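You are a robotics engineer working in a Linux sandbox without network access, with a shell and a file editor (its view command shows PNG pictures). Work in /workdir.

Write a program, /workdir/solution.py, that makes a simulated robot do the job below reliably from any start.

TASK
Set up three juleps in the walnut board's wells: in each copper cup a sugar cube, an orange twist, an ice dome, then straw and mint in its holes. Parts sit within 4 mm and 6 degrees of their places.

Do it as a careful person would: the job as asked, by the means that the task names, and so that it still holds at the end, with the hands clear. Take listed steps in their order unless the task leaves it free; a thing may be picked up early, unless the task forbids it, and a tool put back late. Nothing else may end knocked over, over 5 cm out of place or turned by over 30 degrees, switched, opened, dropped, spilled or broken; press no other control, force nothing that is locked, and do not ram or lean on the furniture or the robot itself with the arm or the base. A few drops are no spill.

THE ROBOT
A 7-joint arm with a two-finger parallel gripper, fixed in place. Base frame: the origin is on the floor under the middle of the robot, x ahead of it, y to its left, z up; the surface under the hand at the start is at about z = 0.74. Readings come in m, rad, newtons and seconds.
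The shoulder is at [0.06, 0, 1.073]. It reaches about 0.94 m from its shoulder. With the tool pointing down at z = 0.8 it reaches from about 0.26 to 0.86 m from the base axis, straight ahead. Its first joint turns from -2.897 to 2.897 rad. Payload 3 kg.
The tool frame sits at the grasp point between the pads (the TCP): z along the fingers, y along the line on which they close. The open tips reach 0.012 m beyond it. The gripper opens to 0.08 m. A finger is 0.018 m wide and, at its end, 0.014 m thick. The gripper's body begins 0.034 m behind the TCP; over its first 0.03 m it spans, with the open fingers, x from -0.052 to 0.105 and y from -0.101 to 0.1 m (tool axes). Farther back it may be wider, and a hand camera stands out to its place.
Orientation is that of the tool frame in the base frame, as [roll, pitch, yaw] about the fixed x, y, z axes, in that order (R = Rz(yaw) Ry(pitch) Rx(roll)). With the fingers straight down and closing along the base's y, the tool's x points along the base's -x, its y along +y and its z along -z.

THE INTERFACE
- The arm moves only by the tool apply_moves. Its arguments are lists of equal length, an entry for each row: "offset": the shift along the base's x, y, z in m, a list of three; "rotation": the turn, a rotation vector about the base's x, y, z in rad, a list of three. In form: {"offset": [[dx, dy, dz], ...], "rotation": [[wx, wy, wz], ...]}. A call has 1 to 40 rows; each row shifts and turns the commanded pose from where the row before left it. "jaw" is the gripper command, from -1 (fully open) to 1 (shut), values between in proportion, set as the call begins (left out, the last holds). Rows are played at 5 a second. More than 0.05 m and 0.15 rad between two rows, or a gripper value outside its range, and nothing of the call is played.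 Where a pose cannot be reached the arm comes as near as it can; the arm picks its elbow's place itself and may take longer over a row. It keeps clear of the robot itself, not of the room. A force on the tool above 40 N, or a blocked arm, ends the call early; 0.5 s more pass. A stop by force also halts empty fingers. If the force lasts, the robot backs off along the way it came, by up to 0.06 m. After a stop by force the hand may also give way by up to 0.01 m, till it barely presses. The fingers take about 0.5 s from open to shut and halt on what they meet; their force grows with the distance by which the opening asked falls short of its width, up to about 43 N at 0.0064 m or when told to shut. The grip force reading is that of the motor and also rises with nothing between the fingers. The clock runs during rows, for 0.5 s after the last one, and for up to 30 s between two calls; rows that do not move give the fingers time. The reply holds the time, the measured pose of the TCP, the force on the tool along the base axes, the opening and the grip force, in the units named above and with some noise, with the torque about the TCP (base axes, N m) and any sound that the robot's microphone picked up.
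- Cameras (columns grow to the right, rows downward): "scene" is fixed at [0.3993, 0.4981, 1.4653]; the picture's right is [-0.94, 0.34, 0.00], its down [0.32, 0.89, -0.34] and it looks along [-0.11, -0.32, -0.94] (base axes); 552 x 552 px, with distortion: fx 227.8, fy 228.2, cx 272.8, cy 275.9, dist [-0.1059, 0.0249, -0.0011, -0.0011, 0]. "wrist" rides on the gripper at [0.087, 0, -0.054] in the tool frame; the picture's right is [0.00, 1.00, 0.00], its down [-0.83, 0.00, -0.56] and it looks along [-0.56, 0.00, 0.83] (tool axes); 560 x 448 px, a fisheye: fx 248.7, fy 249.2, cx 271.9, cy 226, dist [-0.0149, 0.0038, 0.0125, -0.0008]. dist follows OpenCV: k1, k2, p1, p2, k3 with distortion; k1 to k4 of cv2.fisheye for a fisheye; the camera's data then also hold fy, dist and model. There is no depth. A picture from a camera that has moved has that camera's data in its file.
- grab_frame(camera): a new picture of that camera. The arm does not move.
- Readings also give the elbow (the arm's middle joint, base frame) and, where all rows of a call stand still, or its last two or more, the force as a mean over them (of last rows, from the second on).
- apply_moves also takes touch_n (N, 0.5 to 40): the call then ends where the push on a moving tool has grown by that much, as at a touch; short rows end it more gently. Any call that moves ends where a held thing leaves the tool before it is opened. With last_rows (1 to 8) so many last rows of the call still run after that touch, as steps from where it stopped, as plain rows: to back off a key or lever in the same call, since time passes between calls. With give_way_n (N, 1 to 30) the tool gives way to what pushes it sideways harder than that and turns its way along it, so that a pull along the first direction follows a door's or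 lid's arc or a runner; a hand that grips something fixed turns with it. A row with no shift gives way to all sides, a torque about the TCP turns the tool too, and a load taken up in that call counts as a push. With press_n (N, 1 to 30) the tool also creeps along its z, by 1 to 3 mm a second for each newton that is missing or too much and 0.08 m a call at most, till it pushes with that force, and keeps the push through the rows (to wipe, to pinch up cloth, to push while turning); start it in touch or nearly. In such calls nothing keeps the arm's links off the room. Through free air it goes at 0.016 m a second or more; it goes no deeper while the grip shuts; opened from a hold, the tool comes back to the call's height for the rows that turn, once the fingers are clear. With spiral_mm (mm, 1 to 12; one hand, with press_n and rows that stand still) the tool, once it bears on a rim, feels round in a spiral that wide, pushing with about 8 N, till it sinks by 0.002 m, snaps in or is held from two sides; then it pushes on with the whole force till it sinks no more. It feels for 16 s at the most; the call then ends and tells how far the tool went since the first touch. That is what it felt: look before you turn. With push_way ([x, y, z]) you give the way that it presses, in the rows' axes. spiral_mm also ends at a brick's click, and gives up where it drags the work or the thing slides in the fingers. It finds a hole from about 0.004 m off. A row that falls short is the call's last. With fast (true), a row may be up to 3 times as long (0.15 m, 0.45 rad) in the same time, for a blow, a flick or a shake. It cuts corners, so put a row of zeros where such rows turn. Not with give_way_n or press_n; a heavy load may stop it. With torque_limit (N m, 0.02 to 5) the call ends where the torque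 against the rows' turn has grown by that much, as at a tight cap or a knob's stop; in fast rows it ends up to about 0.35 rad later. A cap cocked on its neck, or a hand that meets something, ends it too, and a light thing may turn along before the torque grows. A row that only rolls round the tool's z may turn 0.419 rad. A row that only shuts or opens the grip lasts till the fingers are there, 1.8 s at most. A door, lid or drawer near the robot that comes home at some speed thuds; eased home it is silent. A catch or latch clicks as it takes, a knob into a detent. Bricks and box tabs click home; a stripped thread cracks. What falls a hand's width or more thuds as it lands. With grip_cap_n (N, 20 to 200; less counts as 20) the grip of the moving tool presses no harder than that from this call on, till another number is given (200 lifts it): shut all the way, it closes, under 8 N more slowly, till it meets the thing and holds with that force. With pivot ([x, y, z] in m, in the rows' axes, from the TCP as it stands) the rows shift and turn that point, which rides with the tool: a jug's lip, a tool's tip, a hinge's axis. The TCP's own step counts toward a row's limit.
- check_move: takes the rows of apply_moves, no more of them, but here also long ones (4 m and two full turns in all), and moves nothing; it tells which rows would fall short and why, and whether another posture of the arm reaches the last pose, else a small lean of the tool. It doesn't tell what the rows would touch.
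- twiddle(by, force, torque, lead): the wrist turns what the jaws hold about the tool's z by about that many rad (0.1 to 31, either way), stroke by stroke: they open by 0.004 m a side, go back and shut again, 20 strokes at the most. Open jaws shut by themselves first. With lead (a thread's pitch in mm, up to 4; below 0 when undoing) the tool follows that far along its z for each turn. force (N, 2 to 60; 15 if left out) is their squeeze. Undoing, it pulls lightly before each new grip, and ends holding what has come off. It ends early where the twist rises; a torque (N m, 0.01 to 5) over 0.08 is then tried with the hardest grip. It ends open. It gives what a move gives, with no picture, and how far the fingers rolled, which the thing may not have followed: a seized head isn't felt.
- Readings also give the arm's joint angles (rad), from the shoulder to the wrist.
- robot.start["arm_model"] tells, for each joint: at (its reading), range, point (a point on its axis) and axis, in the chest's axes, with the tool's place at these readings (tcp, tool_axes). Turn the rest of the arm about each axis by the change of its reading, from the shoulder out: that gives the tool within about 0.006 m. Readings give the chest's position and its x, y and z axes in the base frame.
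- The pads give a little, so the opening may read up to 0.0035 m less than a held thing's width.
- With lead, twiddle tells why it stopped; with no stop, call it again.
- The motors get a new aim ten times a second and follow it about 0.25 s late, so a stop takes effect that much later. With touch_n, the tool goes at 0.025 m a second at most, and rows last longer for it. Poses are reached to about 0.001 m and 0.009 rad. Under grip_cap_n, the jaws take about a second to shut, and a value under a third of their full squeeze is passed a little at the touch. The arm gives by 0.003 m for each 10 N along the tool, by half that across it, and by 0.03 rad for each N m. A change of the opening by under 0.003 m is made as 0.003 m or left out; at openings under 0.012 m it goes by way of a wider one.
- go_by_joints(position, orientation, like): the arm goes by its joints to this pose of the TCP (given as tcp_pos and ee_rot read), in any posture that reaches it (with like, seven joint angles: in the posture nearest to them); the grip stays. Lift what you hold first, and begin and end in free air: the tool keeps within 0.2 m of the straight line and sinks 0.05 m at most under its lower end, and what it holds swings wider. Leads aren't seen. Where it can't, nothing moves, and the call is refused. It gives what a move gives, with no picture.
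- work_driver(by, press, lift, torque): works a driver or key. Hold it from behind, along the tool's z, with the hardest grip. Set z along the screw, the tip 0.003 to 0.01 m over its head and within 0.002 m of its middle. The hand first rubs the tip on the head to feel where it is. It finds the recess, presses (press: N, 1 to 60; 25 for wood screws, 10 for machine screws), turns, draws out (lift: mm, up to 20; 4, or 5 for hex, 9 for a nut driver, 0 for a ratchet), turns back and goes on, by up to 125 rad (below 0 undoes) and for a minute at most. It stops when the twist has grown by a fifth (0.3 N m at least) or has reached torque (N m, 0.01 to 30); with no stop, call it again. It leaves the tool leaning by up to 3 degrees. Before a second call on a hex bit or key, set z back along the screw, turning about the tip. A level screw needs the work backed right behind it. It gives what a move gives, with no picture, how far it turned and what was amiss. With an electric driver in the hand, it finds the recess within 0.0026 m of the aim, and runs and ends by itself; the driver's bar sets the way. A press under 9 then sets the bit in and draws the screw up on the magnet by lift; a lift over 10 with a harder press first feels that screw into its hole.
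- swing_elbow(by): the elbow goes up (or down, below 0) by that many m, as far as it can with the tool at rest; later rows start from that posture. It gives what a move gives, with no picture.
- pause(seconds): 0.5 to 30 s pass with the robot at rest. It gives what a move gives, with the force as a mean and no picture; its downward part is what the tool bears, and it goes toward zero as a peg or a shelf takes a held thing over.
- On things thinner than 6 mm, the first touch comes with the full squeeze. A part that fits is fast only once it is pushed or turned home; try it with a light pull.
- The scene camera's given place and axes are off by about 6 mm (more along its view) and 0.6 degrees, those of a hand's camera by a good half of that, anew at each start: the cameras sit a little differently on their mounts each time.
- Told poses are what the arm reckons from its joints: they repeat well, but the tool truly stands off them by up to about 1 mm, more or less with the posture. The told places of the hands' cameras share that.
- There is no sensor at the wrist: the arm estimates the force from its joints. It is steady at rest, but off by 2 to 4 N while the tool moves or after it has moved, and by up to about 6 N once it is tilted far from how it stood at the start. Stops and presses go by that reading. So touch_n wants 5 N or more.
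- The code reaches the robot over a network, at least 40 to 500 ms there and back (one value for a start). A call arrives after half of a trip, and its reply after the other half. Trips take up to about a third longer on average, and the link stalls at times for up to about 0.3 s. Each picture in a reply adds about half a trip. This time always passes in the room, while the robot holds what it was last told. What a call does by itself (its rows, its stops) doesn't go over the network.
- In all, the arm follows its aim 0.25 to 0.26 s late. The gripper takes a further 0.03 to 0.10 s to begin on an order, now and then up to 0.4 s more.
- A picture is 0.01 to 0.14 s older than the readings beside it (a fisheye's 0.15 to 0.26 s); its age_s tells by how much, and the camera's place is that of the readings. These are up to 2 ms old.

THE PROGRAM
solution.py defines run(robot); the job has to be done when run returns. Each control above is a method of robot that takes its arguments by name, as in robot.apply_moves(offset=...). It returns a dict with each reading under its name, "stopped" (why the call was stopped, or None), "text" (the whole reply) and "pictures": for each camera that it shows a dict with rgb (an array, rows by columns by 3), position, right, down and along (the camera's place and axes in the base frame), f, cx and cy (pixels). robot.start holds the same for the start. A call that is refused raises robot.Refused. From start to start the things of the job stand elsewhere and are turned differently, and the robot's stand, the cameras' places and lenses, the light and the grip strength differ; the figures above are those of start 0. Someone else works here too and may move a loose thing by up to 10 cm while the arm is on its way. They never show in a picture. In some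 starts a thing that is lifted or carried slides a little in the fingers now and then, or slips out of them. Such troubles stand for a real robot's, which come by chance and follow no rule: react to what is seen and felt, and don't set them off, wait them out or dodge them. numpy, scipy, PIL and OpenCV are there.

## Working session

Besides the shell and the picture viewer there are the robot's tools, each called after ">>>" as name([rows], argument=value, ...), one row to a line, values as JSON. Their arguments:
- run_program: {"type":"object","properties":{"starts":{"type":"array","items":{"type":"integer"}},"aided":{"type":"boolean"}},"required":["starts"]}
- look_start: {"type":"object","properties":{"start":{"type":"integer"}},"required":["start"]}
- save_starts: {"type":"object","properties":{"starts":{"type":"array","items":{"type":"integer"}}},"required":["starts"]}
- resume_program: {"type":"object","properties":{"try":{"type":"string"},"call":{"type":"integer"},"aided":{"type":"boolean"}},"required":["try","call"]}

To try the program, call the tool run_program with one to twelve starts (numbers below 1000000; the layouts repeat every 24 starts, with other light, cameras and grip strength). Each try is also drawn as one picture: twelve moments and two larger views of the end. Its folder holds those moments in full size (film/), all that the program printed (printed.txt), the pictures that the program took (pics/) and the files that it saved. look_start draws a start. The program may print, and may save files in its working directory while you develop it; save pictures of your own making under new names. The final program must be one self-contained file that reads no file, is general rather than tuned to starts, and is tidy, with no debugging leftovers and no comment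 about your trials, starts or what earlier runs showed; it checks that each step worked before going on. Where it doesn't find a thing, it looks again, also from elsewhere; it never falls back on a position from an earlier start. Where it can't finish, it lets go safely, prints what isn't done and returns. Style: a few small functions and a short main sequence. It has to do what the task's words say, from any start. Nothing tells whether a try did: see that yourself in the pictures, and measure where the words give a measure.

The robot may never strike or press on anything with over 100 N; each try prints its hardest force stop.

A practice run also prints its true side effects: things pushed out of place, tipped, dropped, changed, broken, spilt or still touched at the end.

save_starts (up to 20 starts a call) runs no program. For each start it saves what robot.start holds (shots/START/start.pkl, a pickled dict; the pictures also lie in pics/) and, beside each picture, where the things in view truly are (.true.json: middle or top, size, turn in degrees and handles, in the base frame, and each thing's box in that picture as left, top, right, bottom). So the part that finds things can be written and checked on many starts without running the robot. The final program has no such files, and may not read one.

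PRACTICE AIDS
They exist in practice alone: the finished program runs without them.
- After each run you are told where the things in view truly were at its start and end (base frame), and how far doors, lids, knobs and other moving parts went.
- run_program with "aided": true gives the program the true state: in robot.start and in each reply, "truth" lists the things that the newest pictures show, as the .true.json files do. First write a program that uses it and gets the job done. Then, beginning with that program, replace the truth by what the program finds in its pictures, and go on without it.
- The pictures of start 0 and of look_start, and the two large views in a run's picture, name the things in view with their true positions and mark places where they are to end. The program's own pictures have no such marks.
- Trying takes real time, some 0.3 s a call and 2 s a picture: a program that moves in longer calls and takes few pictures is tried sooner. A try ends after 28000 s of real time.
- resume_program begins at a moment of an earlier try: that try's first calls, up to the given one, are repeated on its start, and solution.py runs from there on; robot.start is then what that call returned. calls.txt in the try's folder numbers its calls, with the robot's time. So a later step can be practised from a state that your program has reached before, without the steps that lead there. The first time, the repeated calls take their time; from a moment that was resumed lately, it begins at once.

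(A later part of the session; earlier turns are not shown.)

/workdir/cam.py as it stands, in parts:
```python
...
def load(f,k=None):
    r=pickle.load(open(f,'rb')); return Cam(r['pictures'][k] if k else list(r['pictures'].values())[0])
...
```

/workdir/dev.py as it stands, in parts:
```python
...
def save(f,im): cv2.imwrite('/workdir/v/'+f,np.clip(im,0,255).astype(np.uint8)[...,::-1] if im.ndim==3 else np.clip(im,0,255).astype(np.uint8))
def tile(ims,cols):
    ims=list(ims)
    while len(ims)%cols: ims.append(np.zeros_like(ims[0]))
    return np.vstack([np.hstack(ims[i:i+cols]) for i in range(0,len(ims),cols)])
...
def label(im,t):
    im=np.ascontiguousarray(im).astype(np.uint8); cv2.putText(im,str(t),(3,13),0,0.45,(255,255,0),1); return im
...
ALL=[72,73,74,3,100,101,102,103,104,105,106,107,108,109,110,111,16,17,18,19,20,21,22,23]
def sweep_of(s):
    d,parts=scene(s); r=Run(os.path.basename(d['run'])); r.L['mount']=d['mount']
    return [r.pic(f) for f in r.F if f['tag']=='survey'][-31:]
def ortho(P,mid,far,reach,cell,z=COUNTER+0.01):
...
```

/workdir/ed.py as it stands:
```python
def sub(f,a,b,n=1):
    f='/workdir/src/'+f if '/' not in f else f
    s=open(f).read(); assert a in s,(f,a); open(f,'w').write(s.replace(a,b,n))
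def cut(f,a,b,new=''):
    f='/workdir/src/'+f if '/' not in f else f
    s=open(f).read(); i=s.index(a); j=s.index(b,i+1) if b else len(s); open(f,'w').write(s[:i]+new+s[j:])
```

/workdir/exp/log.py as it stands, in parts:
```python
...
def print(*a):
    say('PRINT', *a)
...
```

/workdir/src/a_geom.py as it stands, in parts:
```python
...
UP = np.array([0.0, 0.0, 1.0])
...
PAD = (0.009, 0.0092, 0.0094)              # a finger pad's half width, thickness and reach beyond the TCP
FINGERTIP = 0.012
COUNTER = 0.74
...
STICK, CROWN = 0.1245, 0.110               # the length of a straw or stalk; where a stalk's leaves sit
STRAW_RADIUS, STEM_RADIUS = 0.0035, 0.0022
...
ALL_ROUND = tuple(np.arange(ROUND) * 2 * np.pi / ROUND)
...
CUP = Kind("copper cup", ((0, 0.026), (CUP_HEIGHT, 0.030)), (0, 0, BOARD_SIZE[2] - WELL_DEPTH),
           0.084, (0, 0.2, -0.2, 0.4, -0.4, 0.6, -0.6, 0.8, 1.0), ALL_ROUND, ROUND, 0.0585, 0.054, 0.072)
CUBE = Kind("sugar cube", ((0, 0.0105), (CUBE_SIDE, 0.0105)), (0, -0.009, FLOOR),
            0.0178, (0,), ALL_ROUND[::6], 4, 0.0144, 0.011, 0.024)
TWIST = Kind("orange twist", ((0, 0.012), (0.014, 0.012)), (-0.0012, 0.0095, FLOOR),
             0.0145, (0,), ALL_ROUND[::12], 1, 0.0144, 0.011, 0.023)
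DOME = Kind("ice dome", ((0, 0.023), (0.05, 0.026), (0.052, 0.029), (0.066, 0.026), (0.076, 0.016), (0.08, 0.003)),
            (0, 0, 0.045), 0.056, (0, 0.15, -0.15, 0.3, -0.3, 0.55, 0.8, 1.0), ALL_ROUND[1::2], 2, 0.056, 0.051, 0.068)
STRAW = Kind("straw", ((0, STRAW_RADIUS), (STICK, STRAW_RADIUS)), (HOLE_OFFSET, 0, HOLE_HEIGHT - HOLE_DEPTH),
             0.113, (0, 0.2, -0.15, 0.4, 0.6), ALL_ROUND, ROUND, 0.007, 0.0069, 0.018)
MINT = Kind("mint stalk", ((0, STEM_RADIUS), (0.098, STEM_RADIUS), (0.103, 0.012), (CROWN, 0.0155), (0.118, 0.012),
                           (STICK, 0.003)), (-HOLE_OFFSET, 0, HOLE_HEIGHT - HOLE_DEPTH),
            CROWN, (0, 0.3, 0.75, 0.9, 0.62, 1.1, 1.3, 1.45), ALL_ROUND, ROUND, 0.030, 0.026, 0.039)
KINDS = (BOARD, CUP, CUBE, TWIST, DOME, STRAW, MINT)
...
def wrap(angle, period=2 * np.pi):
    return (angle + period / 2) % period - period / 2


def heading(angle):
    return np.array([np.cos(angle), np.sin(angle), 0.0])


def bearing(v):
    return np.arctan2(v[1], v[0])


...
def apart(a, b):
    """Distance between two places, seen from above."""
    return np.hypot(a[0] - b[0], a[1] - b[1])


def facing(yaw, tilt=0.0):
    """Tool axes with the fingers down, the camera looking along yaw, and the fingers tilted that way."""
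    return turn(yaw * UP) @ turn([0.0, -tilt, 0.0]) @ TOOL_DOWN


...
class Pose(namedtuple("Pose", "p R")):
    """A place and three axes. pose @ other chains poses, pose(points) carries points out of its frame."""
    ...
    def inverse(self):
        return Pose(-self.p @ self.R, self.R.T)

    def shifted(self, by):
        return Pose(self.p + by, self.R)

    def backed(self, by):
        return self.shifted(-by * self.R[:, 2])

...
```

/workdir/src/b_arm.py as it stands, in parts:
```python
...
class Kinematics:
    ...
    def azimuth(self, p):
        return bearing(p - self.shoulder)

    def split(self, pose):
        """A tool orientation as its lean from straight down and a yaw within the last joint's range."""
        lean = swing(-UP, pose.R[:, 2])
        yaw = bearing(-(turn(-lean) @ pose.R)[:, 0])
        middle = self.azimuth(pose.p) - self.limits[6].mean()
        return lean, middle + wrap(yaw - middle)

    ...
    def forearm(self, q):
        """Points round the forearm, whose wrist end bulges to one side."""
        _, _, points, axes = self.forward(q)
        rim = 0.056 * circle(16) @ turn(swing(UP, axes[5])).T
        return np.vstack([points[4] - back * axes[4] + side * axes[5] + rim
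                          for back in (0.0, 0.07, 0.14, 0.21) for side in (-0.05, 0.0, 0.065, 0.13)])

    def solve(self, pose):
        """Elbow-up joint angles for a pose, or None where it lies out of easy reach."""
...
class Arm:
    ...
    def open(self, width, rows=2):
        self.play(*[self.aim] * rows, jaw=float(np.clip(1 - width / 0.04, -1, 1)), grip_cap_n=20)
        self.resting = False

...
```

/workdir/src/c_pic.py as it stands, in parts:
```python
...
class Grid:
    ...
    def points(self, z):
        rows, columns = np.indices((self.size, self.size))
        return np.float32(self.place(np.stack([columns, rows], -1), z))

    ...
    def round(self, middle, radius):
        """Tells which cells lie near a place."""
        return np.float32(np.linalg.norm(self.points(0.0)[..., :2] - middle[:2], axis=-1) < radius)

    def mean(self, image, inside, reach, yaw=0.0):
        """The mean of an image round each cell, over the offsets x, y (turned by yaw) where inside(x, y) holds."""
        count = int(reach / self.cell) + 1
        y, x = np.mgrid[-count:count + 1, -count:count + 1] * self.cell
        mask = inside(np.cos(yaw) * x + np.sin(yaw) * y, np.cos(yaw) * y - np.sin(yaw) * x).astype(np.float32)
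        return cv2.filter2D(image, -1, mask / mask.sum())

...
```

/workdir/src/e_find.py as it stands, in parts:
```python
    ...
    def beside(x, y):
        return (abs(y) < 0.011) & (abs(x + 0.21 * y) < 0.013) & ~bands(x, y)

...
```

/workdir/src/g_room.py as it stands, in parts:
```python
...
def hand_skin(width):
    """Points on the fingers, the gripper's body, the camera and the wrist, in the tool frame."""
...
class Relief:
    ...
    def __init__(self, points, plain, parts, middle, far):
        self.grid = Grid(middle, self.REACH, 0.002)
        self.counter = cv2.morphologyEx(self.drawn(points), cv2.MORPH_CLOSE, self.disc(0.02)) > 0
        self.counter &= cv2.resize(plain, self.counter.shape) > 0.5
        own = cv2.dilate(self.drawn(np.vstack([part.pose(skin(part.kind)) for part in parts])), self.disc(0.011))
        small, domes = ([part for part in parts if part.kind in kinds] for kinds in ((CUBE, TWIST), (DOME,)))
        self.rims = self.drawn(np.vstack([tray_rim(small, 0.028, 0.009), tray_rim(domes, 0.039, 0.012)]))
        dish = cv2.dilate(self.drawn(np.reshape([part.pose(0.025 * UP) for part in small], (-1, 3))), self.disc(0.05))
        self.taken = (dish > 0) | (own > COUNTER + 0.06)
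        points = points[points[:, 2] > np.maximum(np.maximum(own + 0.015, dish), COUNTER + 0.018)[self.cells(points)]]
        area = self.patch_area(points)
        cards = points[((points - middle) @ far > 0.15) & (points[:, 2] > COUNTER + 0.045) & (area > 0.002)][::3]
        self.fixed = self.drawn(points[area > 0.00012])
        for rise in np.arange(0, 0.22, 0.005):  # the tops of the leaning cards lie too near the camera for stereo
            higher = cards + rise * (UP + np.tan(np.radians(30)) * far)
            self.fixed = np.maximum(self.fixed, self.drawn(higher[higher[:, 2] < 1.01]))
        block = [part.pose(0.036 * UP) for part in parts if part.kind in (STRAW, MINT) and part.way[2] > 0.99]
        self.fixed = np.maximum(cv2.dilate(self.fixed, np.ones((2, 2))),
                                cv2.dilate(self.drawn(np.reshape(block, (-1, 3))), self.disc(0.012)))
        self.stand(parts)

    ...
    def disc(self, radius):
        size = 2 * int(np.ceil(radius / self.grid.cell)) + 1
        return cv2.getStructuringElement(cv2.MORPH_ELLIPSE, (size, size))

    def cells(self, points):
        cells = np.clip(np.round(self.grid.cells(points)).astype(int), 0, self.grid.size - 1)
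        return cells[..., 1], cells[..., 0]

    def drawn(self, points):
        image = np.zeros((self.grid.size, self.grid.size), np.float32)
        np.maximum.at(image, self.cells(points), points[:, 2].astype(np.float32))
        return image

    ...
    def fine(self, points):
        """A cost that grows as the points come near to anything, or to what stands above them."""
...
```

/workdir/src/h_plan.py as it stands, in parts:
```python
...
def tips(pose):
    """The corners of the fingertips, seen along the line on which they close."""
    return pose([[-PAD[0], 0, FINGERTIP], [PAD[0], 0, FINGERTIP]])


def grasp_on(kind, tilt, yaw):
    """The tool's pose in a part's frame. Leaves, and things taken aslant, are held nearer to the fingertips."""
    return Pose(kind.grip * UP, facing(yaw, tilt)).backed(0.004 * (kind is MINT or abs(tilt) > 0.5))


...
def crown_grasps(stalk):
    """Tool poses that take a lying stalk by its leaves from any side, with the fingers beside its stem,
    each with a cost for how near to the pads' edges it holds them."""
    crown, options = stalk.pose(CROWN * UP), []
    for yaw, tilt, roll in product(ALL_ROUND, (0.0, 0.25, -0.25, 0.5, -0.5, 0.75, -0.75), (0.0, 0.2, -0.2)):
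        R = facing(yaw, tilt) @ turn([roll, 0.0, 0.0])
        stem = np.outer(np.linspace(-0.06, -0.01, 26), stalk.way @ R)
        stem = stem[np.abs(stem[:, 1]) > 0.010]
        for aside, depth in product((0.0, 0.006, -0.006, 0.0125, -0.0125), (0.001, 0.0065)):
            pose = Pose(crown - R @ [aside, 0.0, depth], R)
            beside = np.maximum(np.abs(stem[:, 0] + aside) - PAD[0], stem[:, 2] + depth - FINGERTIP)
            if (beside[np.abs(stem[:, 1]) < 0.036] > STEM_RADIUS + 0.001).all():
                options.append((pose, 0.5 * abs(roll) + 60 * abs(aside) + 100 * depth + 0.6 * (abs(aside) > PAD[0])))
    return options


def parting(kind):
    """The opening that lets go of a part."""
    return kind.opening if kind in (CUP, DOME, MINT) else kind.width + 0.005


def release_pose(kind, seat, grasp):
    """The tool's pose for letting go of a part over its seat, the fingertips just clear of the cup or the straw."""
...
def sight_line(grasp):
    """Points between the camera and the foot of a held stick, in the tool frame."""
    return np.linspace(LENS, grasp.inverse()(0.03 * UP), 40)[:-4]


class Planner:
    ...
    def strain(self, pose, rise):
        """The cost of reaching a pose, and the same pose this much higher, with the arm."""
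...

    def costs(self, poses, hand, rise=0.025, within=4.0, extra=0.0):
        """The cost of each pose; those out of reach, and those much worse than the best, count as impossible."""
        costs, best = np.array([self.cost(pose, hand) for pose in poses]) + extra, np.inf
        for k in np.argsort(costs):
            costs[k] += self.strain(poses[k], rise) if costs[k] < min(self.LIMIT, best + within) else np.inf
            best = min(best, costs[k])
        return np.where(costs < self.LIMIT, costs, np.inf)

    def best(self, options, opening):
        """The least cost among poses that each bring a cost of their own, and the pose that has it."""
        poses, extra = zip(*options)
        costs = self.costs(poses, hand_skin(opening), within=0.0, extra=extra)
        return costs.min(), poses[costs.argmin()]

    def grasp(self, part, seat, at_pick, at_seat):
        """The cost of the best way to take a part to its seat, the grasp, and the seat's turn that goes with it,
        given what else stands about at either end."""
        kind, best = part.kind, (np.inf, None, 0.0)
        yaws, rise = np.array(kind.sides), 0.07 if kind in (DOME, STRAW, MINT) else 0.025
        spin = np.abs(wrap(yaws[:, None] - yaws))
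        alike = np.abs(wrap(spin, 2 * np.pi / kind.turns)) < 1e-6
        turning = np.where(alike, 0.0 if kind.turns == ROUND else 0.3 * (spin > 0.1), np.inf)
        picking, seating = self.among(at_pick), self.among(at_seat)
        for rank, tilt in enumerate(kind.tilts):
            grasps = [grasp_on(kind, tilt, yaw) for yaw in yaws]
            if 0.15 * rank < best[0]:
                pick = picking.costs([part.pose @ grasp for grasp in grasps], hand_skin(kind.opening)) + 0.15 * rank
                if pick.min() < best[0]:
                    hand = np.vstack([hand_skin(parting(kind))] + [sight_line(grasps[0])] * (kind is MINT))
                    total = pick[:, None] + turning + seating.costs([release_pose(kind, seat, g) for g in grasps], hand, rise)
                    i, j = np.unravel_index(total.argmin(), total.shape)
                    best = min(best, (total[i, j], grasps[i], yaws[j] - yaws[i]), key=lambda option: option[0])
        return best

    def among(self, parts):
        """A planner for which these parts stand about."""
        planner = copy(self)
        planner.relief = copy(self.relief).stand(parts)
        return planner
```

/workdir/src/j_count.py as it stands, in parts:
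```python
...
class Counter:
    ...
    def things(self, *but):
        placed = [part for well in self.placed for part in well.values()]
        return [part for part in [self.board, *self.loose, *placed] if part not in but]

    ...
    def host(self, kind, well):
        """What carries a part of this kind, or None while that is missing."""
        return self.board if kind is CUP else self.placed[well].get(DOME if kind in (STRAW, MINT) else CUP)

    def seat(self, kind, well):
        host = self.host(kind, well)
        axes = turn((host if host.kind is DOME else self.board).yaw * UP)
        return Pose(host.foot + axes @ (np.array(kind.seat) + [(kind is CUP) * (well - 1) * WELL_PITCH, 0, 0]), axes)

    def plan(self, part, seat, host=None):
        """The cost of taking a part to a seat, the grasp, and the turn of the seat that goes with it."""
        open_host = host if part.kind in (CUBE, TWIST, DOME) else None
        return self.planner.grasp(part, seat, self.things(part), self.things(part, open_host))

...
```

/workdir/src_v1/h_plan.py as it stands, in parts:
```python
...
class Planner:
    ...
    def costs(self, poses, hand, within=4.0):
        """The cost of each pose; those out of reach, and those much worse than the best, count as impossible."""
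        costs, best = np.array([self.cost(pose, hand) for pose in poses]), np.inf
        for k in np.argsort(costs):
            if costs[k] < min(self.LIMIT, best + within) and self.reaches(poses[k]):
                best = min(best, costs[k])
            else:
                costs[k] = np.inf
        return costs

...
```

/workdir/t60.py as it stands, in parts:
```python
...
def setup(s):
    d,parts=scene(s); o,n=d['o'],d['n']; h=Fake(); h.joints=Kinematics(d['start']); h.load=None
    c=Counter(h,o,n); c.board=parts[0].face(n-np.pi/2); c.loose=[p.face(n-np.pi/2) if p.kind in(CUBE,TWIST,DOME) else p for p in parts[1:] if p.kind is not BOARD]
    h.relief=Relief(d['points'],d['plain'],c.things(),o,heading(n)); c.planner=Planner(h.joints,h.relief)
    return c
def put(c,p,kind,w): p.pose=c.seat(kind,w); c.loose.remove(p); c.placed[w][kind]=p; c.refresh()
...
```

```bash
cd /workdir; python3 - <<'E'
from ed import *
sub('h_plan.py','''def parting(kind):''','''def stem_cages(stalk):
    """Tool poses with a finger on either side of a lying stalk's stem, each with a cost for its lean."""
    options = []
    for along, yaw, tilt in product(np.arange(0.02, 0.085, 0.01), (0.0, np.pi), (0.0, 0.25, -0.25, 0.5, -0.5)):
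        pose = Pose(stalk.pose(along * UP), facing(bearing(stalk.way) + yaw, tilt))
        rise = max(COUNTER + 0.002 - tips(pose)[:, 2].min(), 0.0) / np.cos(tilt)
        if rise < FINGERTIP - 0.003:
            options.append((pose.backed(rise), abs(tilt) + 10 * along))
    return options


def parting(kind):''')
sub('h_plan.py','''        stem = np.outer(np.linspace(-0.06, -0.01, 26), stalk.way @ R)
''','''        if stalk.way @ R[:, 2] < -0.8:
            continue
        stem = np.outer(np.linspace(-0.06, -0.01, 26), stalk.way @ R)
''')
E
cat > t63.py <<'E'
from t60 import *
for s in ALL[int(sys.argv[1])::2]:
    c=setup(s); M=[p for p in c.loose if p.kind is MINT]
    def cr(p): return c.planner.among(c.things(p)).best(crown_grasps(p),0.039)[0]
    def cg(p): return c.planner.among(c.things(p)).best(stem_cages(p),0.014)[0] if p.way[2]<0.5 else np.nan
    early=[(cr(p),cg(p)) for p in M]
    for kind in KINDS[1:6]:
        for w in (2,1,0):
            L=[p for p in c.loose if p.kind is kind]
            if L: put(c,L[0],kind,w)
    txt=''
    for p,e in zip(M,early):
        d=c.plan(p,c.seat(MINT,1))[0]
        txt+=' | %s dir %.1f'%('S' if p.way[2]>0.9 else 'L',d)
        if d>2.5: txt+=' cr %.1f/%.1f cg %.1f/%.1f'%(e[0],cr(p),e[1],cg(p))
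    print('%2d'%(s%24),txt,flush=True)
E
(python3 t63.py 0 > o0 & python3 t63.py 1 > o1; wait); sort -n o0 o1
```

```text
 0  | L dir 0.8 | L dir inf cr 5.0/0.7 cg inf/inf | L dir inf cr inf/9.9 cg inf/inf
 1  | L dir 1.0 | L dir inf cr 0.1/0.1 cg 0.3/1.0 | L dir inf cr inf/inf cg inf/inf
 2  | L dir 12.4 cr 1.2/1.2 cg 0.2/0.2 | L dir inf cr inf/inf cg inf/inf | L dir inf cr 2.4/1.2 cg inf/inf
 3  | L dir inf cr inf/3.5 cg inf/inf | L dir 0.8 | L dir 0.8
 4  | L dir 1.6 | L dir 12.1 cr 6.1/2.4 cg 4.0/1.1 | L dir inf cr inf/1.8 cg inf/inf
 5  | L dir 1.0 | L dir inf cr 5.9/5.1 cg 5.6/2.9 | L dir inf cr inf/inf cg inf/inf
 6  | L dir 0.7 | L dir inf cr inf/1.7 cg inf/inf | S dir 3.1 cr 1.8/1.7 cg nan/nan
 7  | L dir 6.5 cr 0.1/0.3 cg 0.4/0.4 | L dir 3.0 cr 5.6/0.6 cg inf/3.1 | L dir 9.0 cr 2.6/1.1 cg inf/1.3
 8  | L dir 4.4 cr 0.1/0.1 cg 0.3/0.3 | L dir inf cr 3.9/1.2 cg inf/0.8 | L dir 4.1 cr 3.8/0.8 cg inf/2.3
 9  | L dir 4.2 cr 0.1/0.3 cg 0.4/0.4 | L dir inf cr 4.8/4.1 cg inf/inf | L dir inf cr inf/inf cg inf/inf
10  | L dir inf cr 0.1/0.1 cg 0.3/1.3 | L dir 4.7 cr 0.9/0.1 cg inf/0.3 | L dir inf cr 5.3/1.4 cg inf/inf
11  | L dir inf cr 2.2/2.2 cg 5.5/4.8 | L dir 1.0 | L dir inf cr inf/inf cg inf/5.4
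12  | L dir inf cr inf/1.6 cg inf/inf | L dir inf cr inf/4.1 cg inf/inf | L dir 2.9 cr 0.1/0.1 cg 0.3/inf
13  | L dir inf cr 0.1/0.5 cg 0.4/inf | L dir inf cr inf/1.3 cg inf/inf | S dir 0.1
14  | L dir 2.0 | L dir 1.3 | L dir 4.9 cr inf/0.3 cg inf/inf
15  | L dir 2.5 cr 0.1/0.1 cg 0.4/0.4 | L dir 2.9 cr 0.1/0.1 cg 0.4/1.1 | L dir inf cr inf/1.9 cg inf/inf
16  | L dir inf cr 7.0/4.5 cg inf/inf | L dir inf cr 0.1/0.1 cg 0.3/0.3 | L dir inf cr inf/5.6 cg inf/1.3
17  | L dir 1.0 | L dir inf cr 3.9/4.5 cg 0.4/0.4 | L dir inf cr inf/inf cg inf/inf
18  | L dir 7.5 cr 0.9/0.9 cg 0.6/0.5 | L dir 1.2 | L dir inf cr inf/inf cg inf/inf
19  | L dir 1.6 | L dir inf cr 3.2/3.2 cg inf/inf | L dir inf cr inf/0.9 cg inf/inf
20  | L dir 1.0 | L dir inf cr inf/1.1 cg inf/inf | L dir inf cr 1.7/0.8 cg inf/2.2
21  | L dir inf cr 0.1/0.1 cg 0.3/0.3 | L dir 1.6 | L dir inf cr inf/6.4 cg 5.3/5.3
22  | L dir 1.0 | L dir inf cr 3.4/1.3 cg inf/4.8 | S dir 0.2
23  | L dir inf cr 6.0/1.2 cg inf/inf | L dir inf cr 4.5/1.2 cg inf/1.7 | L dir inf cr 0.1/0.5 cg 0.4/0.5
```

View /workdir/v/hard.png

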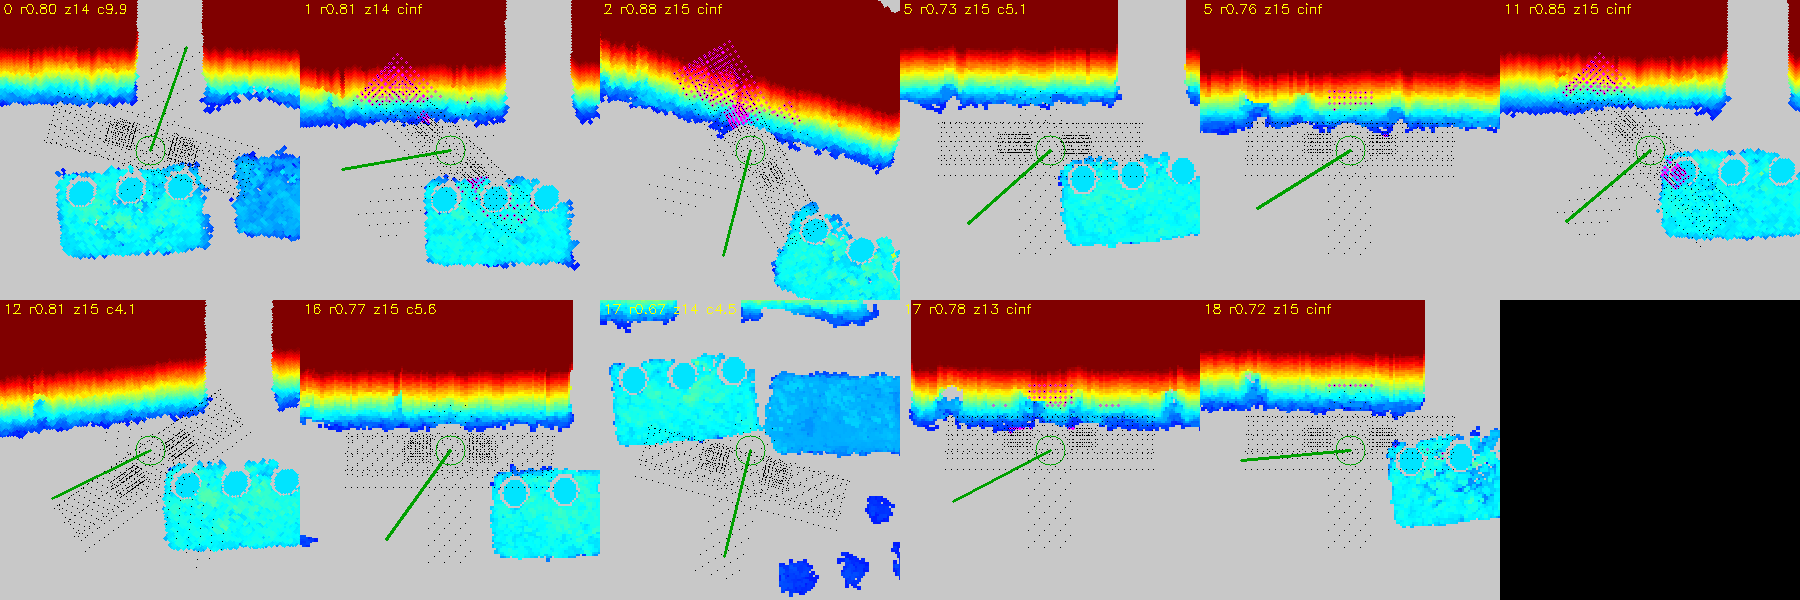

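```bash
cd /workdir; python3 - <<'E'
from ed import *
sub('h_plan.py','(0.001, 0.0065))','(0.001, 0.0065, 0.014))')
sub('h_plan.py','stem = stem[np.abs(stem[:, 1]) > 0.010]','stem = stem[np.abs(stem[:, 1]) > 0.012]')
sub('h_plan.py','''            if (beside[np.abs(stem[:, 1]) < 0.036] > STEM_RADIUS + 0.001).all():
''','''            if (beside[np.abs(stem[:, 1]) < 0.036] > STEM_RADIUS + 0.0007).all() and (depth < 0.01 or abs(aside) < PAD[0]):
''')
E
cat > t63.py <<'E'
from t60 import *
for s in [s for s in ALL if s%24 in (0,1,2,3,4,5,9,11,12,16,17,18,19,21)][int(sys.argv[1])::2]:
    c=setup(s); M=[p for p in c.loose if p.kind is MINT and (p.middle-c.middle)@heading(c.far)>-0.05]
    def cr(p):
        cost,g=c.planner.among(c.things(p)).best(crown_grasps(p),0.039)
        return '%.1f'%cost+('' if cost==np.inf else '(d%.0f l%.2f)'%(g.inverse()(p.pose(CROWN*UP))[2]*1e3,np.arccos(min(1,-g.R[2,2]))))
    early=[cr(p) for p in M]
    for kind in KINDS[1:6]:
        for w in (2,1,0):
            L=[p for p in c.loose if p.kind is kind]
            if L: put(c,L[0],kind,w)
    txt=''
    for p,e in zip(M,early):
        txt+=' | r%.2f %s / %s'%(apart(p.pose(CROWN*UP),c.hand.joints.shoulder),e,cr(p))
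    print('%2d'%(s%24),txt,flush=True)
E
(python3 t63.py 0 > o0 & python3 t63.py 1 > o1; wait); sort -n o0 o1
```

```text
 0  | r0.78 5.0(d6 l0.25) / 0.5(d1 l0.00) | r0.80 inf / 7.6(d14 l0.20)
 1  | r0.81 inf / inf
 2  | r0.88 inf / 4.9(d14 l0.50) | r0.84 1.9(d14 l0.25) / 1.2(d6 l0.32)
 3  | r0.83 10.4(d14 l0.32) / 2.1(d14 l0.32)
 4  | r0.76 3.1(d14 l0.75) / 1.7(d14 l0.00) | r0.80 inf / 1.8(d6 l0.20)
 5  | r0.73 2.3(d7 l0.20) / 2.4(d14 l0.00) | r0.76 2.5(d14 l0.54) / 3.1(d14 l0.32)
 9  | r0.79 2.7(d14 l0.50) / 2.8(d14 l0.32) | r0.79 inf / 2.5(d14 l0.00)
11  | r0.73 1.6(d14 l0.25) / 1.9(d14 l0.50) | r0.85 inf / inf
12  | r0.81 5.0(d6 l0.54) / 1.6(d14 l0.20) | r0.81 inf / 4.1(d6 l0.20)
16  | r0.74 6.7(d14 l0.00) / 4.5(d14 l0.32) | r0.77 inf / 2.7(d14 l0.25)
17  | r0.67 3.9(d7 l0.25) / 4.5(d7 l0.25) | r0.78 inf / 1.9(d14 l0.32)
18  | r0.72 10.2(d14 l0.32) / 4.8(d14 l0.32)
19  | r0.75 2.5(d14 l0.20) / 2.3(d14 l0.00) | r0.77 10.0(d14 l0.32) / 0.9(d1 l0.25)
21  | r0.75 6.8(d14 l0.54) / 2.1(d14 l0.00)
```

```bash
cd /workdir; cat > t64.py <<'E'
from t60 import *
for s in [s for s in ALL if s%24 in (0,1,11)]:
    c=setup(s); M=[p for p in c.loose if p.kind is MINT and (p.middle-c.middle)@heading(c.far)>-0.05]
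    p=max(M,key=lambda p:apart(p.pose(CROWN*UP),c.hand.joints.shoulder))
    for kind in KINDS[1:6]:
        for w in (2,1,0):
            L=[q for q in c.loose if q.kind is kind]
            if L: put(c,L[0],kind,w)
    pl=c.planner.among(c.things(p)); O=crown_grasps(p); hand=hand_skin(0.039)
    C=np.array([pl.cost(g,hand)+e for g,e in O]); print(s%24,'far %.0f az %.0f'%(np.degrees(c.far),np.degrees(c.hand.joints.azimuth(p.middle))))
    n=0;seen=set()
    for k in np.argsort(C):
        g=O[k][0]; key=tuple(np.round(g.R.ravel(),2))
        if key in seen: continue
        seen.add(key)
        if C[k]>9 or n>11: break
        n+=1
        qs=[c.hand.joints.solve(x) for x in (g,g.backed(0.03),g.shifted(0.025*UP))]
        lean,yaw=c.hand.joints.split(g); z=g.R[:,2]
        print('  %.1f'%C[k],g.inverse()(p.pose(CROWN*UP))*1e3,'yaw %.0f out %.2f right %.2f'%(np.degrees(wrap(yaw-c.far)),z@heading(c.far),z@heading(c.far-np.pi/2)),[None if q is None else round(q[3],2) for q in qs],'' if qs[0] is None else 'forearm %.1f %.1f'%(pl.relief.fine(c.hand.joints.forearm(qs[0])),pl.relief.fine(c.hand.joints.forearm(qs[0])-0.03*UP)))
print(c.hand.joints.limits)
E
python3 t64.py
```

```text
0 far 46 az 36
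  1.7 [6.  0.  6.5] yaw -1 out 0.00 right 0.00 [None, None, None] 
  2.6 [ 6.  0. 14.] yaw -1 out -0.00 right 0.20 [None, np.float64(0.59), None] 
  3.1 [ 6.  0. 14.] yaw -2 out -0.24 right -0.20 [None, None, None] 
  4.8 [ 6.  0. 14.] yaw -1 out 0.00 right -0.20 [None, None, None] 
  5.4 [6. 0. 1.] yaw 14 out 0.00 right 0.00 [None, None, None] 
  5.6 [0.  0.  6.5] yaw -1 out -0.25 right -0.00 [None, None, None] 
  5.8 [12.5  0.   6.5] yaw -16 out 0.00 right 0.00 [None, None, None] 
  6.4 [ 0.  0. 14.] yaw 178 out -0.24 right -0.20 [None, None, None] 
  6.8 [-6. -0. 14.] yaw 179 out 0.00 right -0.20 [None, None, None] 
  6.9 [-12.5  -0.    6.5] yaw 164 out 0.24 right 0.07 [np.float64(1.05), np.float64(1.16), np.float64(1.09)] forearm 0.2 9.5
1 far 44 az 48
  2.9 [-6.  0. 14.] yaw 1 out 0.00 right 0.00 [None, None, None] 
  4.4 [-6. -0. 14.] yaw 1 out -0.00 right -0.20 [None, None, None] 
  4.7 [-6.  0. 14.] yaw 16 out 0.00 right 0.00 [None, None, None] 
  6.7 [-6. -0. 14.] yaw -14 out 0.00 right 0.00 [None, None, None] 
11 far 45 az 49
  3.8 [ 6.  0. 14.] yaw 15 out 0.05 right 0.19 [None, None, None] 
  5.9 [6.  0.  6.5] yaw 15 out 0.00 right 0.00 [None, None, None] 
[[-2.86  2.86]
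 [-1.73  1.73]
 [-2.86  2.86]
 [ 0.1   3.04]
 [-2.86  2.86]
 [-0.58  3.12]
 [-3.65  2.08]]
```

```bash
cd /workdir; python3 - <<'E'
from ed import *
sub('h_plan.py','(0.0, 0.25, -0.25, 0.5, -0.5, 0.75, -0.75), (0.0, 0.2, -0.2))','np.outer([1, -1], [0.04, 0.12, 0.2, 0.32, 0.5, 0.75]).flat, (0.0, 0.2, -0.2))')
cut('h_plan.py','''        poses, extra = zip(*options)''','''    def grasp(self''','''        hand, best = hand_skin(opening), (np.inf, None)
        for pose, cost in sorted(options, key=lambda option: option[1]):
            for weigh in (lambda: self.cost(pose, hand), lambda: self.strain(pose, 0.02)):
                cost += weigh() if cost < min(best[0], self.LIMIT) else np.inf
            if cost < min(best[0], self.LIMIT):
                best = (cost, pose)
        return best

''')
sub('h_plan.py','def costs(self, poses, hand, rise=0.025, within=4.0, extra=0.0):','def costs(self, poses, hand, rise=0.025):')
sub('h_plan.py','for pose in poses]) + extra, np.inf','for pose in poses]), np.inf')
sub('h_plan.py','best + within)','best + 4)')
E
time (python3 t63.py 0 > o0 & python3 t63.py 1 > o1; wait); sort -n o0 o1
```

```text
 0  | r0.78 3.5(d14 l0.20) / 0.5(d1 l0.04) | r0.80 inf / 3.0(d14 l0.12)
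 1  | r0.81 inf / 2.0(d14 l0.12)
 2  | r0.88 inf / 4.9(d14 l0.50) | r0.84 1.6(d14 l0.32) / 1.4(d7 l0.38)
 3  | r0.83 10.6(d14 l0.38) / 2.4(d14 l0.28)
 4  | r0.76 3.1(d14 l0.75) / 1.7(d14 l0.04) | r0.80 inf / 1.7(d7 l0.38)
 5  | r0.73 2.6(d14 l0.20) / 1.7(d7 l0.04) | r0.76 2.5(d14 l0.54) / 2.3(d14 l0.12)
 9  | r0.79 2.7(d14 l0.50) / 2.5(d7 l0.20) | r0.79 inf / 2.0(d14 l0.23)
11  | r0.73 1.6(d14 l0.20) / 1.9(d14 l0.50) | r0.85 inf / inf
12  | r0.81 3.1(d14 l0.32) / 1.4(d7 l0.20) | r0.81 inf / 2.0(d14 l0.12)
16  | r0.74 6.7(d14 l0.04) / 2.8(d6 l0.20) | r0.77 inf / 2.7(d14 l0.20)
17  | r0.67 4.0(d7 l0.20) / 4.0(d7 l0.20) | r0.78 inf / 2.1(d14 l0.28)
18  | r0.72 9.9(d14 l0.28) / 3.2(d14 l0.28)
19  | r0.75 2.3(d7 l0.20) / 2.4(d14 l0.23) | r0.77 10.0(d14 l0.12) / 0.8(d1 l0.32)
21  | r0.75 6.0(d7 l0.20) / 2.1(d14 l0.04)
real	1m22.584s
user	2m29.519s
sys	0m0.176s
```

```bash
cd /workdir; cat > t65.py <<'E'
from t60 import *
for s in ALL[int(sys.argv[1])::2]:
    c=setup(s); txt=''
    for kind in KINDS[1:6]:
        for w in (2,1,0):
            seat=c.seat(kind,w); L=[p for p in c.loose if p.kind is kind]
            if not L: txt+=' %s-'%kind.name; continue
            cost,g,spin,p=min([(*c.plan(p,seat,c.host(kind,w)),p) for p in L],key=lambda x:x[0])
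            if cost>3.0:
                txt+=' | %s %.1f'%(kind.name.split()[-1],cost); full=list(c.loose)
                for name,away in [('m%s'%('S' if q.way[2]>.9 else 'L'),[q]) for q in full if q.kind is MINT]+[(k.name.split()[-1],[q for q in full if q.kind is k and q is not p]) for k in (CUBE,TWIST,DOME,STRAW)]:
                    c.loose=[q for q in full if q not in away]; k=c.plan(p,seat,c.host(kind,w))[0]
                    if k<cost-1: txt+=' -%s:%.1f'%(name,k)
                c.loose=full
            put(c,p,kind,w)
    M=[p for p in c.loose if p.kind is MINT]; seats=''
    for w,p in zip((2,1,0),M):
        seat=c.seat(MINT,w); pl=c.planner.among(c.things(*M)); hand=np.vstack([hand_skin(0.039),sight_line(grasp_on(MINT,.75,0))])
        seats+=' %.1f'%pl.costs([release_pose(MINT,seat,grasp_on(MINT,.75,y)) for y in ALL_ROUND],hand,0.07).min(); put(c,p,MINT,w); M=M[1:]
    print('%2d'%(s%24),'mint seats',seats,txt,flush=True)
E
time (python3 t65.py 0 > o0 & python3 t65.py 1 > o1; wait); sort -n o0 o1
```

```text
 0 mint seats  0.5 0.4 0.6  | cube 4.5 -twist:0.2 -straw:2.6 | twist 3.0
 1 mint seats  0.4 0.5 0.6  | twist 3.0 -twist:0.9 | twist 3.4
 2 mint seats  0.5 0.5 0.3  | twist 3.0 -twist:1.1 | twist 3.6
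 3 mint seats  0.3 0.3 0.3  | twist 3.0 -twist:0.2
 4 mint seats  0.3 0.3 0.3  | twist 3.0 -twist:0.0
 5 mint seats  0.6 0.5 0.3  | twist 3.0 | twist 7.1
 6 mint seats  0.3 0.3 0.3  | twist 3.0 -twist:0.9 | twist 3.4
 7 mint seats  0.3 0.3 0.3  | twist 3.0 -twist:0.0
 8 mint seats  0.3 0.6 0.6  | cube inf | twist 3.0 -twist:0.5 | twist inf
 9 mint seats  0.6 0.6 0.6  | twist 3.0 -twist:1.0
10 mint seats  0.3 0.3 0.3  | twist 3.0 -twist:0.9 | twist 6.6
11 mint seats  0.3 0.5 0.5  | twist 3.0 -twist:0.0 | twist 3.1 -mL:1.2
12 mint seats  0.6 0.5 0.5  | twist 3.0 -twist:1.0 | twist 8.7
13 mint seats  0.3 0.3 0.3  | twist 3.0 -twist:0.0
14 mint seats  0.6 0.5 0.5  | twist 3.0 -twist:1.0 | twist 7.4
15 mint seats  0.5 0.5 0.3  | twist 3.0 -twist:0.9
16 mint seats  0.3 0.3 0.3  | twist 3.0 -twist:0.0
17 mint seats  0.6 0.5 0.3  | twist 3.3 -twist:0.3 | twist 3.3 -twist:1.3
18 mint seats  0.5 0.5 0.3  | twist 3.0 -twist:0.8 | twist 7.3
19 mint seats  0.3 0.3 0.3  | twist 3.3 -twist:0.3 | twist 3.4 -twist:0.2 | twist inf -mL:0.3
20 mint seats  0.3 0.5 0.5  | twist 3.0 -twist:0.0
21 mint seats  0.3 0.3 0.3  | twist 3.0 -twist:0.4
22 mint seats  0.3 0.5 0.6  | cube 3.1 -twist:0.0 | cube 4.9 -mS:2.4 | twist 3.3 -twist:0.3 | twist inf -mS:3.3 | twist inf -mS:0.3
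23 mint seats  0.3 0.3 0.3  | cube inf sugar cube- | twist inf | twist 3.0 -twist:1.0
real	2m5.522s
user	4m5.598s
sys	0m2.668s
```

```bash
cd /workdir; cat > t66.py <<'E'
from t60 import *
ims=[]
for s in ALL:
    if s%24 not in (5,8,10,12,14,18,22,23): continue
    c=setup(s); small=[p for p in c.loose if p.kind in (CUBE,TWIST)]
    mid=np.mean([p.foot for p in small],0); N=150; cell=0.001; v,u=np.mgrid[-N:N,-N:N]*cell
    X,Y=heading(c.far-np.pi/2),heading(c.far)
    pl=c.planner.among([p for p in c.things() if p.kind not in (CUP,)])
    H=pl.relief.ceilings[0][pl.relief.cells(mid+u[...,None]*X-v[...,None]*Y)]-COUNTER
    im=np.ascontiguousarray(np.where(H[...,None]>0,cv2.applyColorMap(np.uint8(np.clip(H/0.12*255,0,255)),cv2.COLORMAP_JET)[...,::-1],200).astype(np.uint8))
    px=lambda q:(int(N+(q-mid)@X/cell),int(N-(q-mid)@Y/cell))
    for p in small: cv2.line(im,px(p.pose([0,-.015,0])),px(p.pose([0,.015,0])),(255,128,0) if p.kind is TWIST else (255,255,255),1)
    ims.append(label(im,'%d r%.2f'%(s%24,apart(mid,c.hand.joints.shoulder))))
    ims.append(cv2.resize(np.uint8(np.clip(ortho(sweep_of(s),mid,c.far,0.15,0.001,COUNTER+0.015),0,255)),(300,300)))
save('a.png',tile(ims,4))
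E
python3 t66.py
```

```text
(no output)
```

View /workdir/v/a.png

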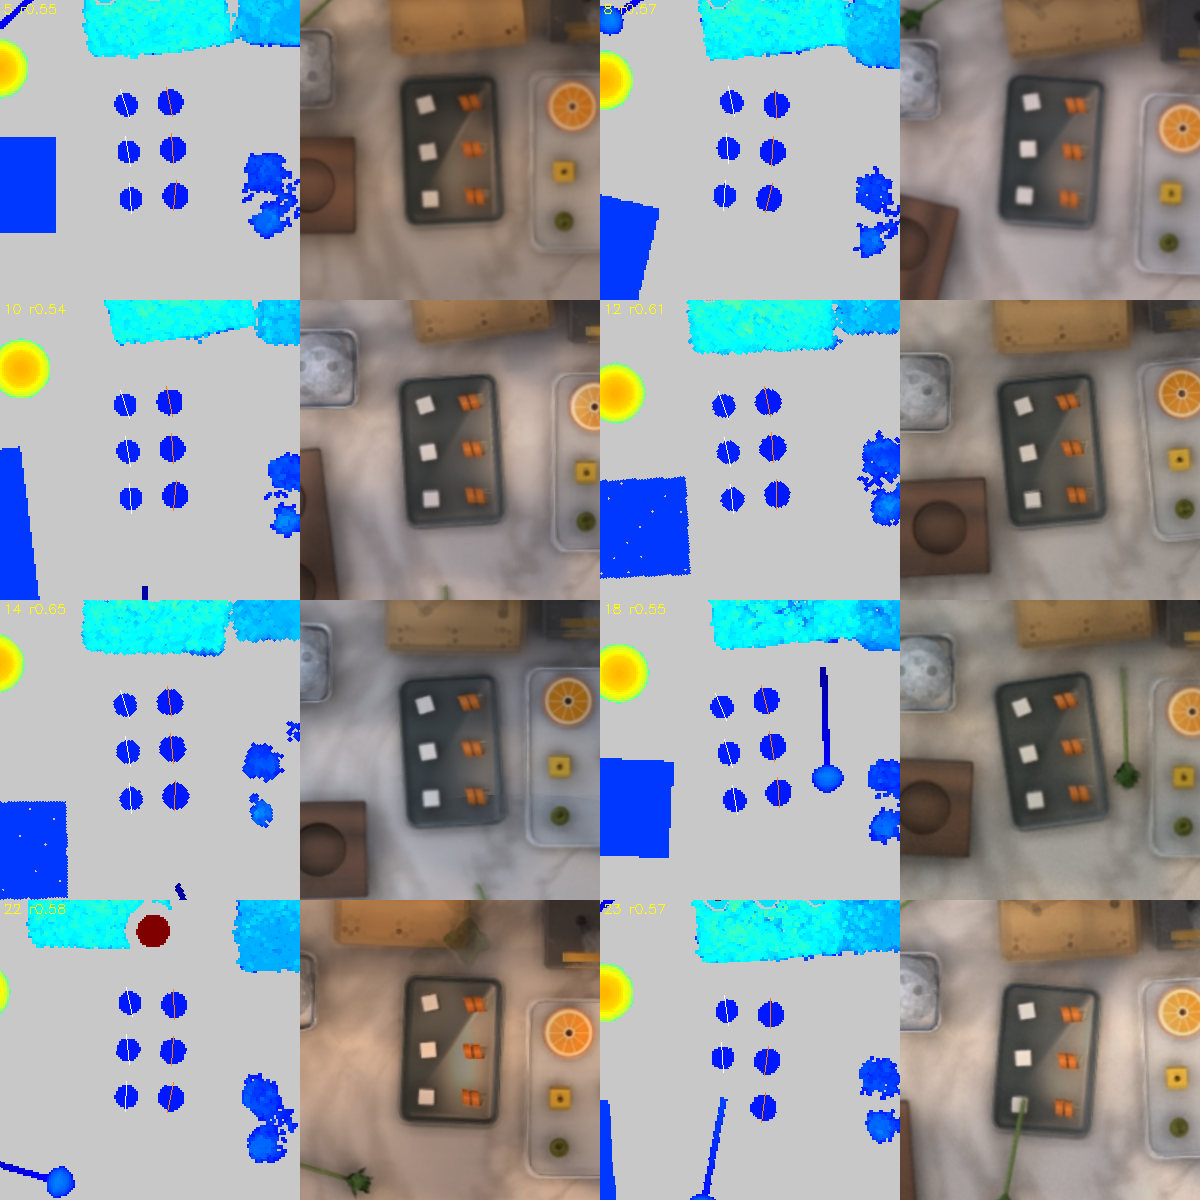

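```bash
cd /workdir; cat > t67.py <<'E'
from t60 import *
import json
f=sorted(glob.glob('shots/*/pics/*.true.json')+glob.glob('shots/*/*.true.json')); seen=set()
for x in f:
    d=json.load(open(x)); d=d if isinstance(d,list) else d.get('things',d)
    for t in d:
        n=t['name'].rstrip('0123456789 ')
        if n not in seen: seen.add(n); print(n,t.get('size'),t.get('centre',t.get('top')))
for s in [s for s in ALL if s%24 in (8,23,12)]:
    c=setup(s)
    for w in (2,1,0): put(c,[p for p in c.loose if p.kind is CUP][0],CUP,w)
    for kind in (CUBE,TWIST):
        p=max([p for p in c.loose if p.kind is kind],key=lambda p:p.foot@heading(c.far))
        pl=c.planner.among([q for q in c.things(p) if q.kind is not kind and (kind is CUBE or q.kind is not CUBE)]); hand=hand_skin(kind.opening)
        for y in kind.sides:
            g=p.pose@grasp_on(kind,0,y); pts=g(hand); dep=pl.relief.ceilings[0][pl.relief.cells(pts)]-pts[:,2]; k=dep.argmax()
            print(s%24,kind.name,'%.1f %.1f'%(pl.cost(g,hand),pl.strain(g,.025)),'depth %.1f'%(dep[k]*1e3),hand[k]*1e3,'h %.0f'%((pts[k,2]+dep[k]-COUNTER)*1e3))
E
python3 t67.py
```

```text
walnut serving board [0.27, 0.095, 0.022] [0.359, 0.505, 0.751]
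copper julep cup [0.06, 0.06, 0.095] [0.257, 0.393, 0.787]
white sugar cube [0.015, 0.015, 0.015] [0.515, 0.318, 0.751]
orange twist [0.024, 0.016, 0.014] [0.546, 0.284, 0.751]
crushed ice dome [0.058, 0.058, 0.08] [0.389, 0.632, 0.784]
black paper straw [0.007, 0.007, 0.125] [0.626, 0.495, 0.808]
mint stalk [0.033, 0.031, 0.124] [0.386, 0.177, 0.749]
8 sugar cube 16.9 0.0 depth 67.1 [ -8.73 104.   -42.  ] h 130
8 sugar cube 15.0 0.0 depth 11.7 [-32. 104. -42.] h 75
8 sugar cube 16.9 0.0 depth 67.1 [   8.73 -104.    -42.  ] h 130
8 sugar cube 16.9 0.0 depth 68.1 [104.21   5.25 -41.  ] h 131
8 orange twist 2.7 0.0 depth -1.6 [ 11.67  97.02 -34.  ] h 51
8 orange twist 2.7 0.0 depth -1.6 [-11.67 -97.02 -34.  ] h 51
12 sugar cube 10.9 0.0 depth 4.7 [ 98.43  21.   -41.  ] h 68
12 sugar cube 16.9 0.0 depth 16.9 [-32.    98.06 -42.  ] h 81
12 sugar cube 1.2 0.0 depth -4.7 [  7.   -92.05 -34.  ] h 51
12 sugar cube 16.9 0.0 depth 16.9 [ 32.   -98.06 -42.  ] h 81
12 orange twist 8.7 0.0 depth 2.8 [ 11.67 102.   -34.  ] h 55
12 orange twist 8.7 0.0 depth 2.8 [ -11.67 -102.    -34.  ] h 55
23 sugar cube 16.9 0.0 depth 15.8 [110.  21. -41.] h 78
23 sugar cube 16.9 0.0 depth 18.8 [-21. 102. -34.] h 74
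23 sugar cube 2.7 0.0 depth -0.4 [ 21.   -97.02 -34.  ] h 55
23 sugar cube 16.9 0.0 depth 68.5 [110.   10.5 -41. ] h 130
23 orange twist 7.2 0.0 depth 0.8 [ -2.33  97.02 -34.  ] h 53
23 orange twist 7.2 0.0 depth 0.8 [  2.33 -97.02 -34.  ] h 53
```

```bash
cd /workdir; python3 - <<'E'
from ed import *
sub('g_room.py','''        self.fixed = self.drawn(points[area > 0.00012])
''','''        self.fixed = cv2.dilate(self.drawn(points[area > 0.00012]), np.ones((2, 2)))
        self.fixed = np.clip(cv2.medianBlur(self.fixed, 5), self.fixed - 0.005, self.fixed)
''')
sub('g_room.py','''            self.fixed = np.maximum(self.fixed, self.drawn(higher[higher[:, 2] < 1.01]))''','''            self.fixed = np.maximum(self.fixed, cv2.dilate(self.drawn(higher[higher[:, 2] < 1.01]), np.ones((2, 2))))''')
sub('g_room.py','''        self.fixed = np.maximum(cv2.dilate(self.fixed, np.ones((2, 2))),
                                cv2.dilate(self.drawn(np.reshape(block, (-1, 3))), self.disc(0.012)))''','''        self.fixed = np.maximum(self.fixed, cv2.dilate(self.drawn(np.reshape(block, (-1, 3))), self.disc(0.012)))''')
sub('a_geom.py','0.0178, (0,), ALL_ROUND[::6]','0.0178, (0, 0.2, -0.2, 0.4, -0.4), ALL_ROUND[::6]')
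cut('h_plan.py','def stem_cages','def parting')
E
time (python3 t65.py 0 > o0 & python3 t65.py 1 > o1; wait); sort -n o0 o1 | sed 's/| twist 3.[03] -twist:[0-9.]* *//; s/mint seats//'
```

```text
 0   0.5 0.4 0.6  | cube 4.5 -twist:0.2 -straw:2.3 
 1   0.4 0.5 0.6  
 2   0.5 0.5 0.3  
 3   0.3 0.3 0.3  
 4   0.3 0.3 0.3  
 5   0.6 0.5 0.3  
 6   0.3 0.3 0.3  | twist 3.1
 7   0.3 0.3 0.3  
 8   0.3 0.6 0.6  | cube 8.1 -twist:1.6 -dome:4.7 -straw:5.1 | twist inf
 9   0.6 0.6 0.6  
10   0.3 0.3 0.3  
11   0.3 0.5 0.5  | twist 3.1 -mL:0.7
12   0.6 0.5 0.5  | twist 7.8
13   0.3 0.3 0.3  
14   0.6 0.5 0.5  
15   0.5 0.5 0.3  
16   0.3 0.3 0.3  
17   0.6 0.5 0.3  | twist 3.3 -twist:1.3
18   0.5 0.5 0.3  | twist 3.1
19   0.3 0.3 0.3  | twist 3.4 -twist:0.2 | twist inf -mL:0.3
20   0.3 0.5 0.5  
21   0.3 0.3 0.3  
22   0.3 0.5 0.6  | cube 3.1 -twist:0.0 | cube 4.9 -mS:1.0 -twist:1.2 | twist inf -mS:3.3 | twist inf -mS:0.3
23   0.3 0.3 0.3  sugar cube- | twist inf 
real	2m35.454s
user	4m44.814s
sys	0m4.224s
```

```bash
cd /workdir; cat > t67.py <<'E'
from t60 import *
for s in [s for s in ALL if s%24 in (8,23,12)]:
    c=setup(s)
    for w in (2,1,0): put(c,[p for p in c.loose if p.kind is CUP][0],CUP,w)
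    c.loose=[p for p in c.loose if p.kind is not CUBE]; kind=TWIST
    for p in sorted([p for p in c.loose if p.kind is kind],key=lambda p:p.foot@heading(c.far)):
        pl=c.planner.among(c.things(p)); hand=hand_skin(kind.opening); c.loose.remove(p)
        g=p.pose@grasp_on(kind,0,0); pts=g(hand); dep=pl.relief.ceilings[0][pl.relief.cells(pts)]-pts[:,2]; k=dep.argmax(); d2=pl.relief.ceilings[1][pl.relief.cells(pts)]-pts[:,2]; j=d2.argmax()
        print(s%24,kind.name,'%.1f %.1f'%(pl.cost(g,hand),pl.strain(g,.025)),'depth %.1f'%(dep[k]*1e3),hand[k]*1e3,'h %.0f'%((pts[k,2]+dep[k]-COUNTER)*1e3),'| %.1f'%(d2[j]*1e3),hand[j]*1e3,[round(c.plan(p,c.seat(TWIST,w),c.host(TWIST,w))[0],1) for w in range(3)])
E
python3 t67.py
```

```text
8 orange twist 3.3 0.0 depth -10.5 [  1.8   33.79 -10.  ] h 18 | 4.5 [ 1.8 31.5  2. ] [inf, np.float64(3.3), np.float64(3.3)]
8 orange twist 3.0 0.0 depth -8.9 [ 21. 102. -34.] h 44 | 4.5 [-5.4 31.5  2. ] [inf, np.float64(3.0), np.float64(3.0)]
8 orange twist 2.5 0.0 depth -2.4 [ -7.    87.07 -34.  ] h 50 | 0.6 [ -7.   82.1 -34. ] [inf, np.float64(2.5), np.float64(2.5)]
12 orange twist 17.2 0.0 depth 47.5 [110. -21. -41.] h 107 | 50.5 [110. -21. -41.] [np.float64(3.3), np.float64(3.3), np.float64(3.3)]
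12 orange twist 3.0 0.0 depth -4.7 [-16.33 102.   -34.  ] h 48 | 4.5 [-5.4 31.5  2. ] [np.float64(3.0), np.float64(3.0), np.float64(3.0)]
12 orange twist 7.8 0.0 depth 1.6 [ 11.67 102.   -34.  ] h 54 | 4.7 [ 11.67 102.   -34.  ] [np.float64(7.8), np.float64(7.8), np.float64(7.8)]
23 orange twist 3.7 0.0 depth -10.5 [ -1.8   33.79 -10.  ] h 18 | 4.5 [-1.8 31.5  2. ] [np.float64(3.7), np.float64(3.7), inf]
23 orange twist 3.0 0.0 depth -7.3 [ 21. 102. -34.] h 45 | 4.5 [-1.8 31.5  2. ] [np.float64(3.0), np.float64(3.0), inf]
23 orange twist 2.7 0.0 depth -3.8 [-11.67 102.   -34.  ] h 49 | 2.5 [-11.67 102.   -34.  ] [np.float64(2.7), np.float64(2.7), inf]
```

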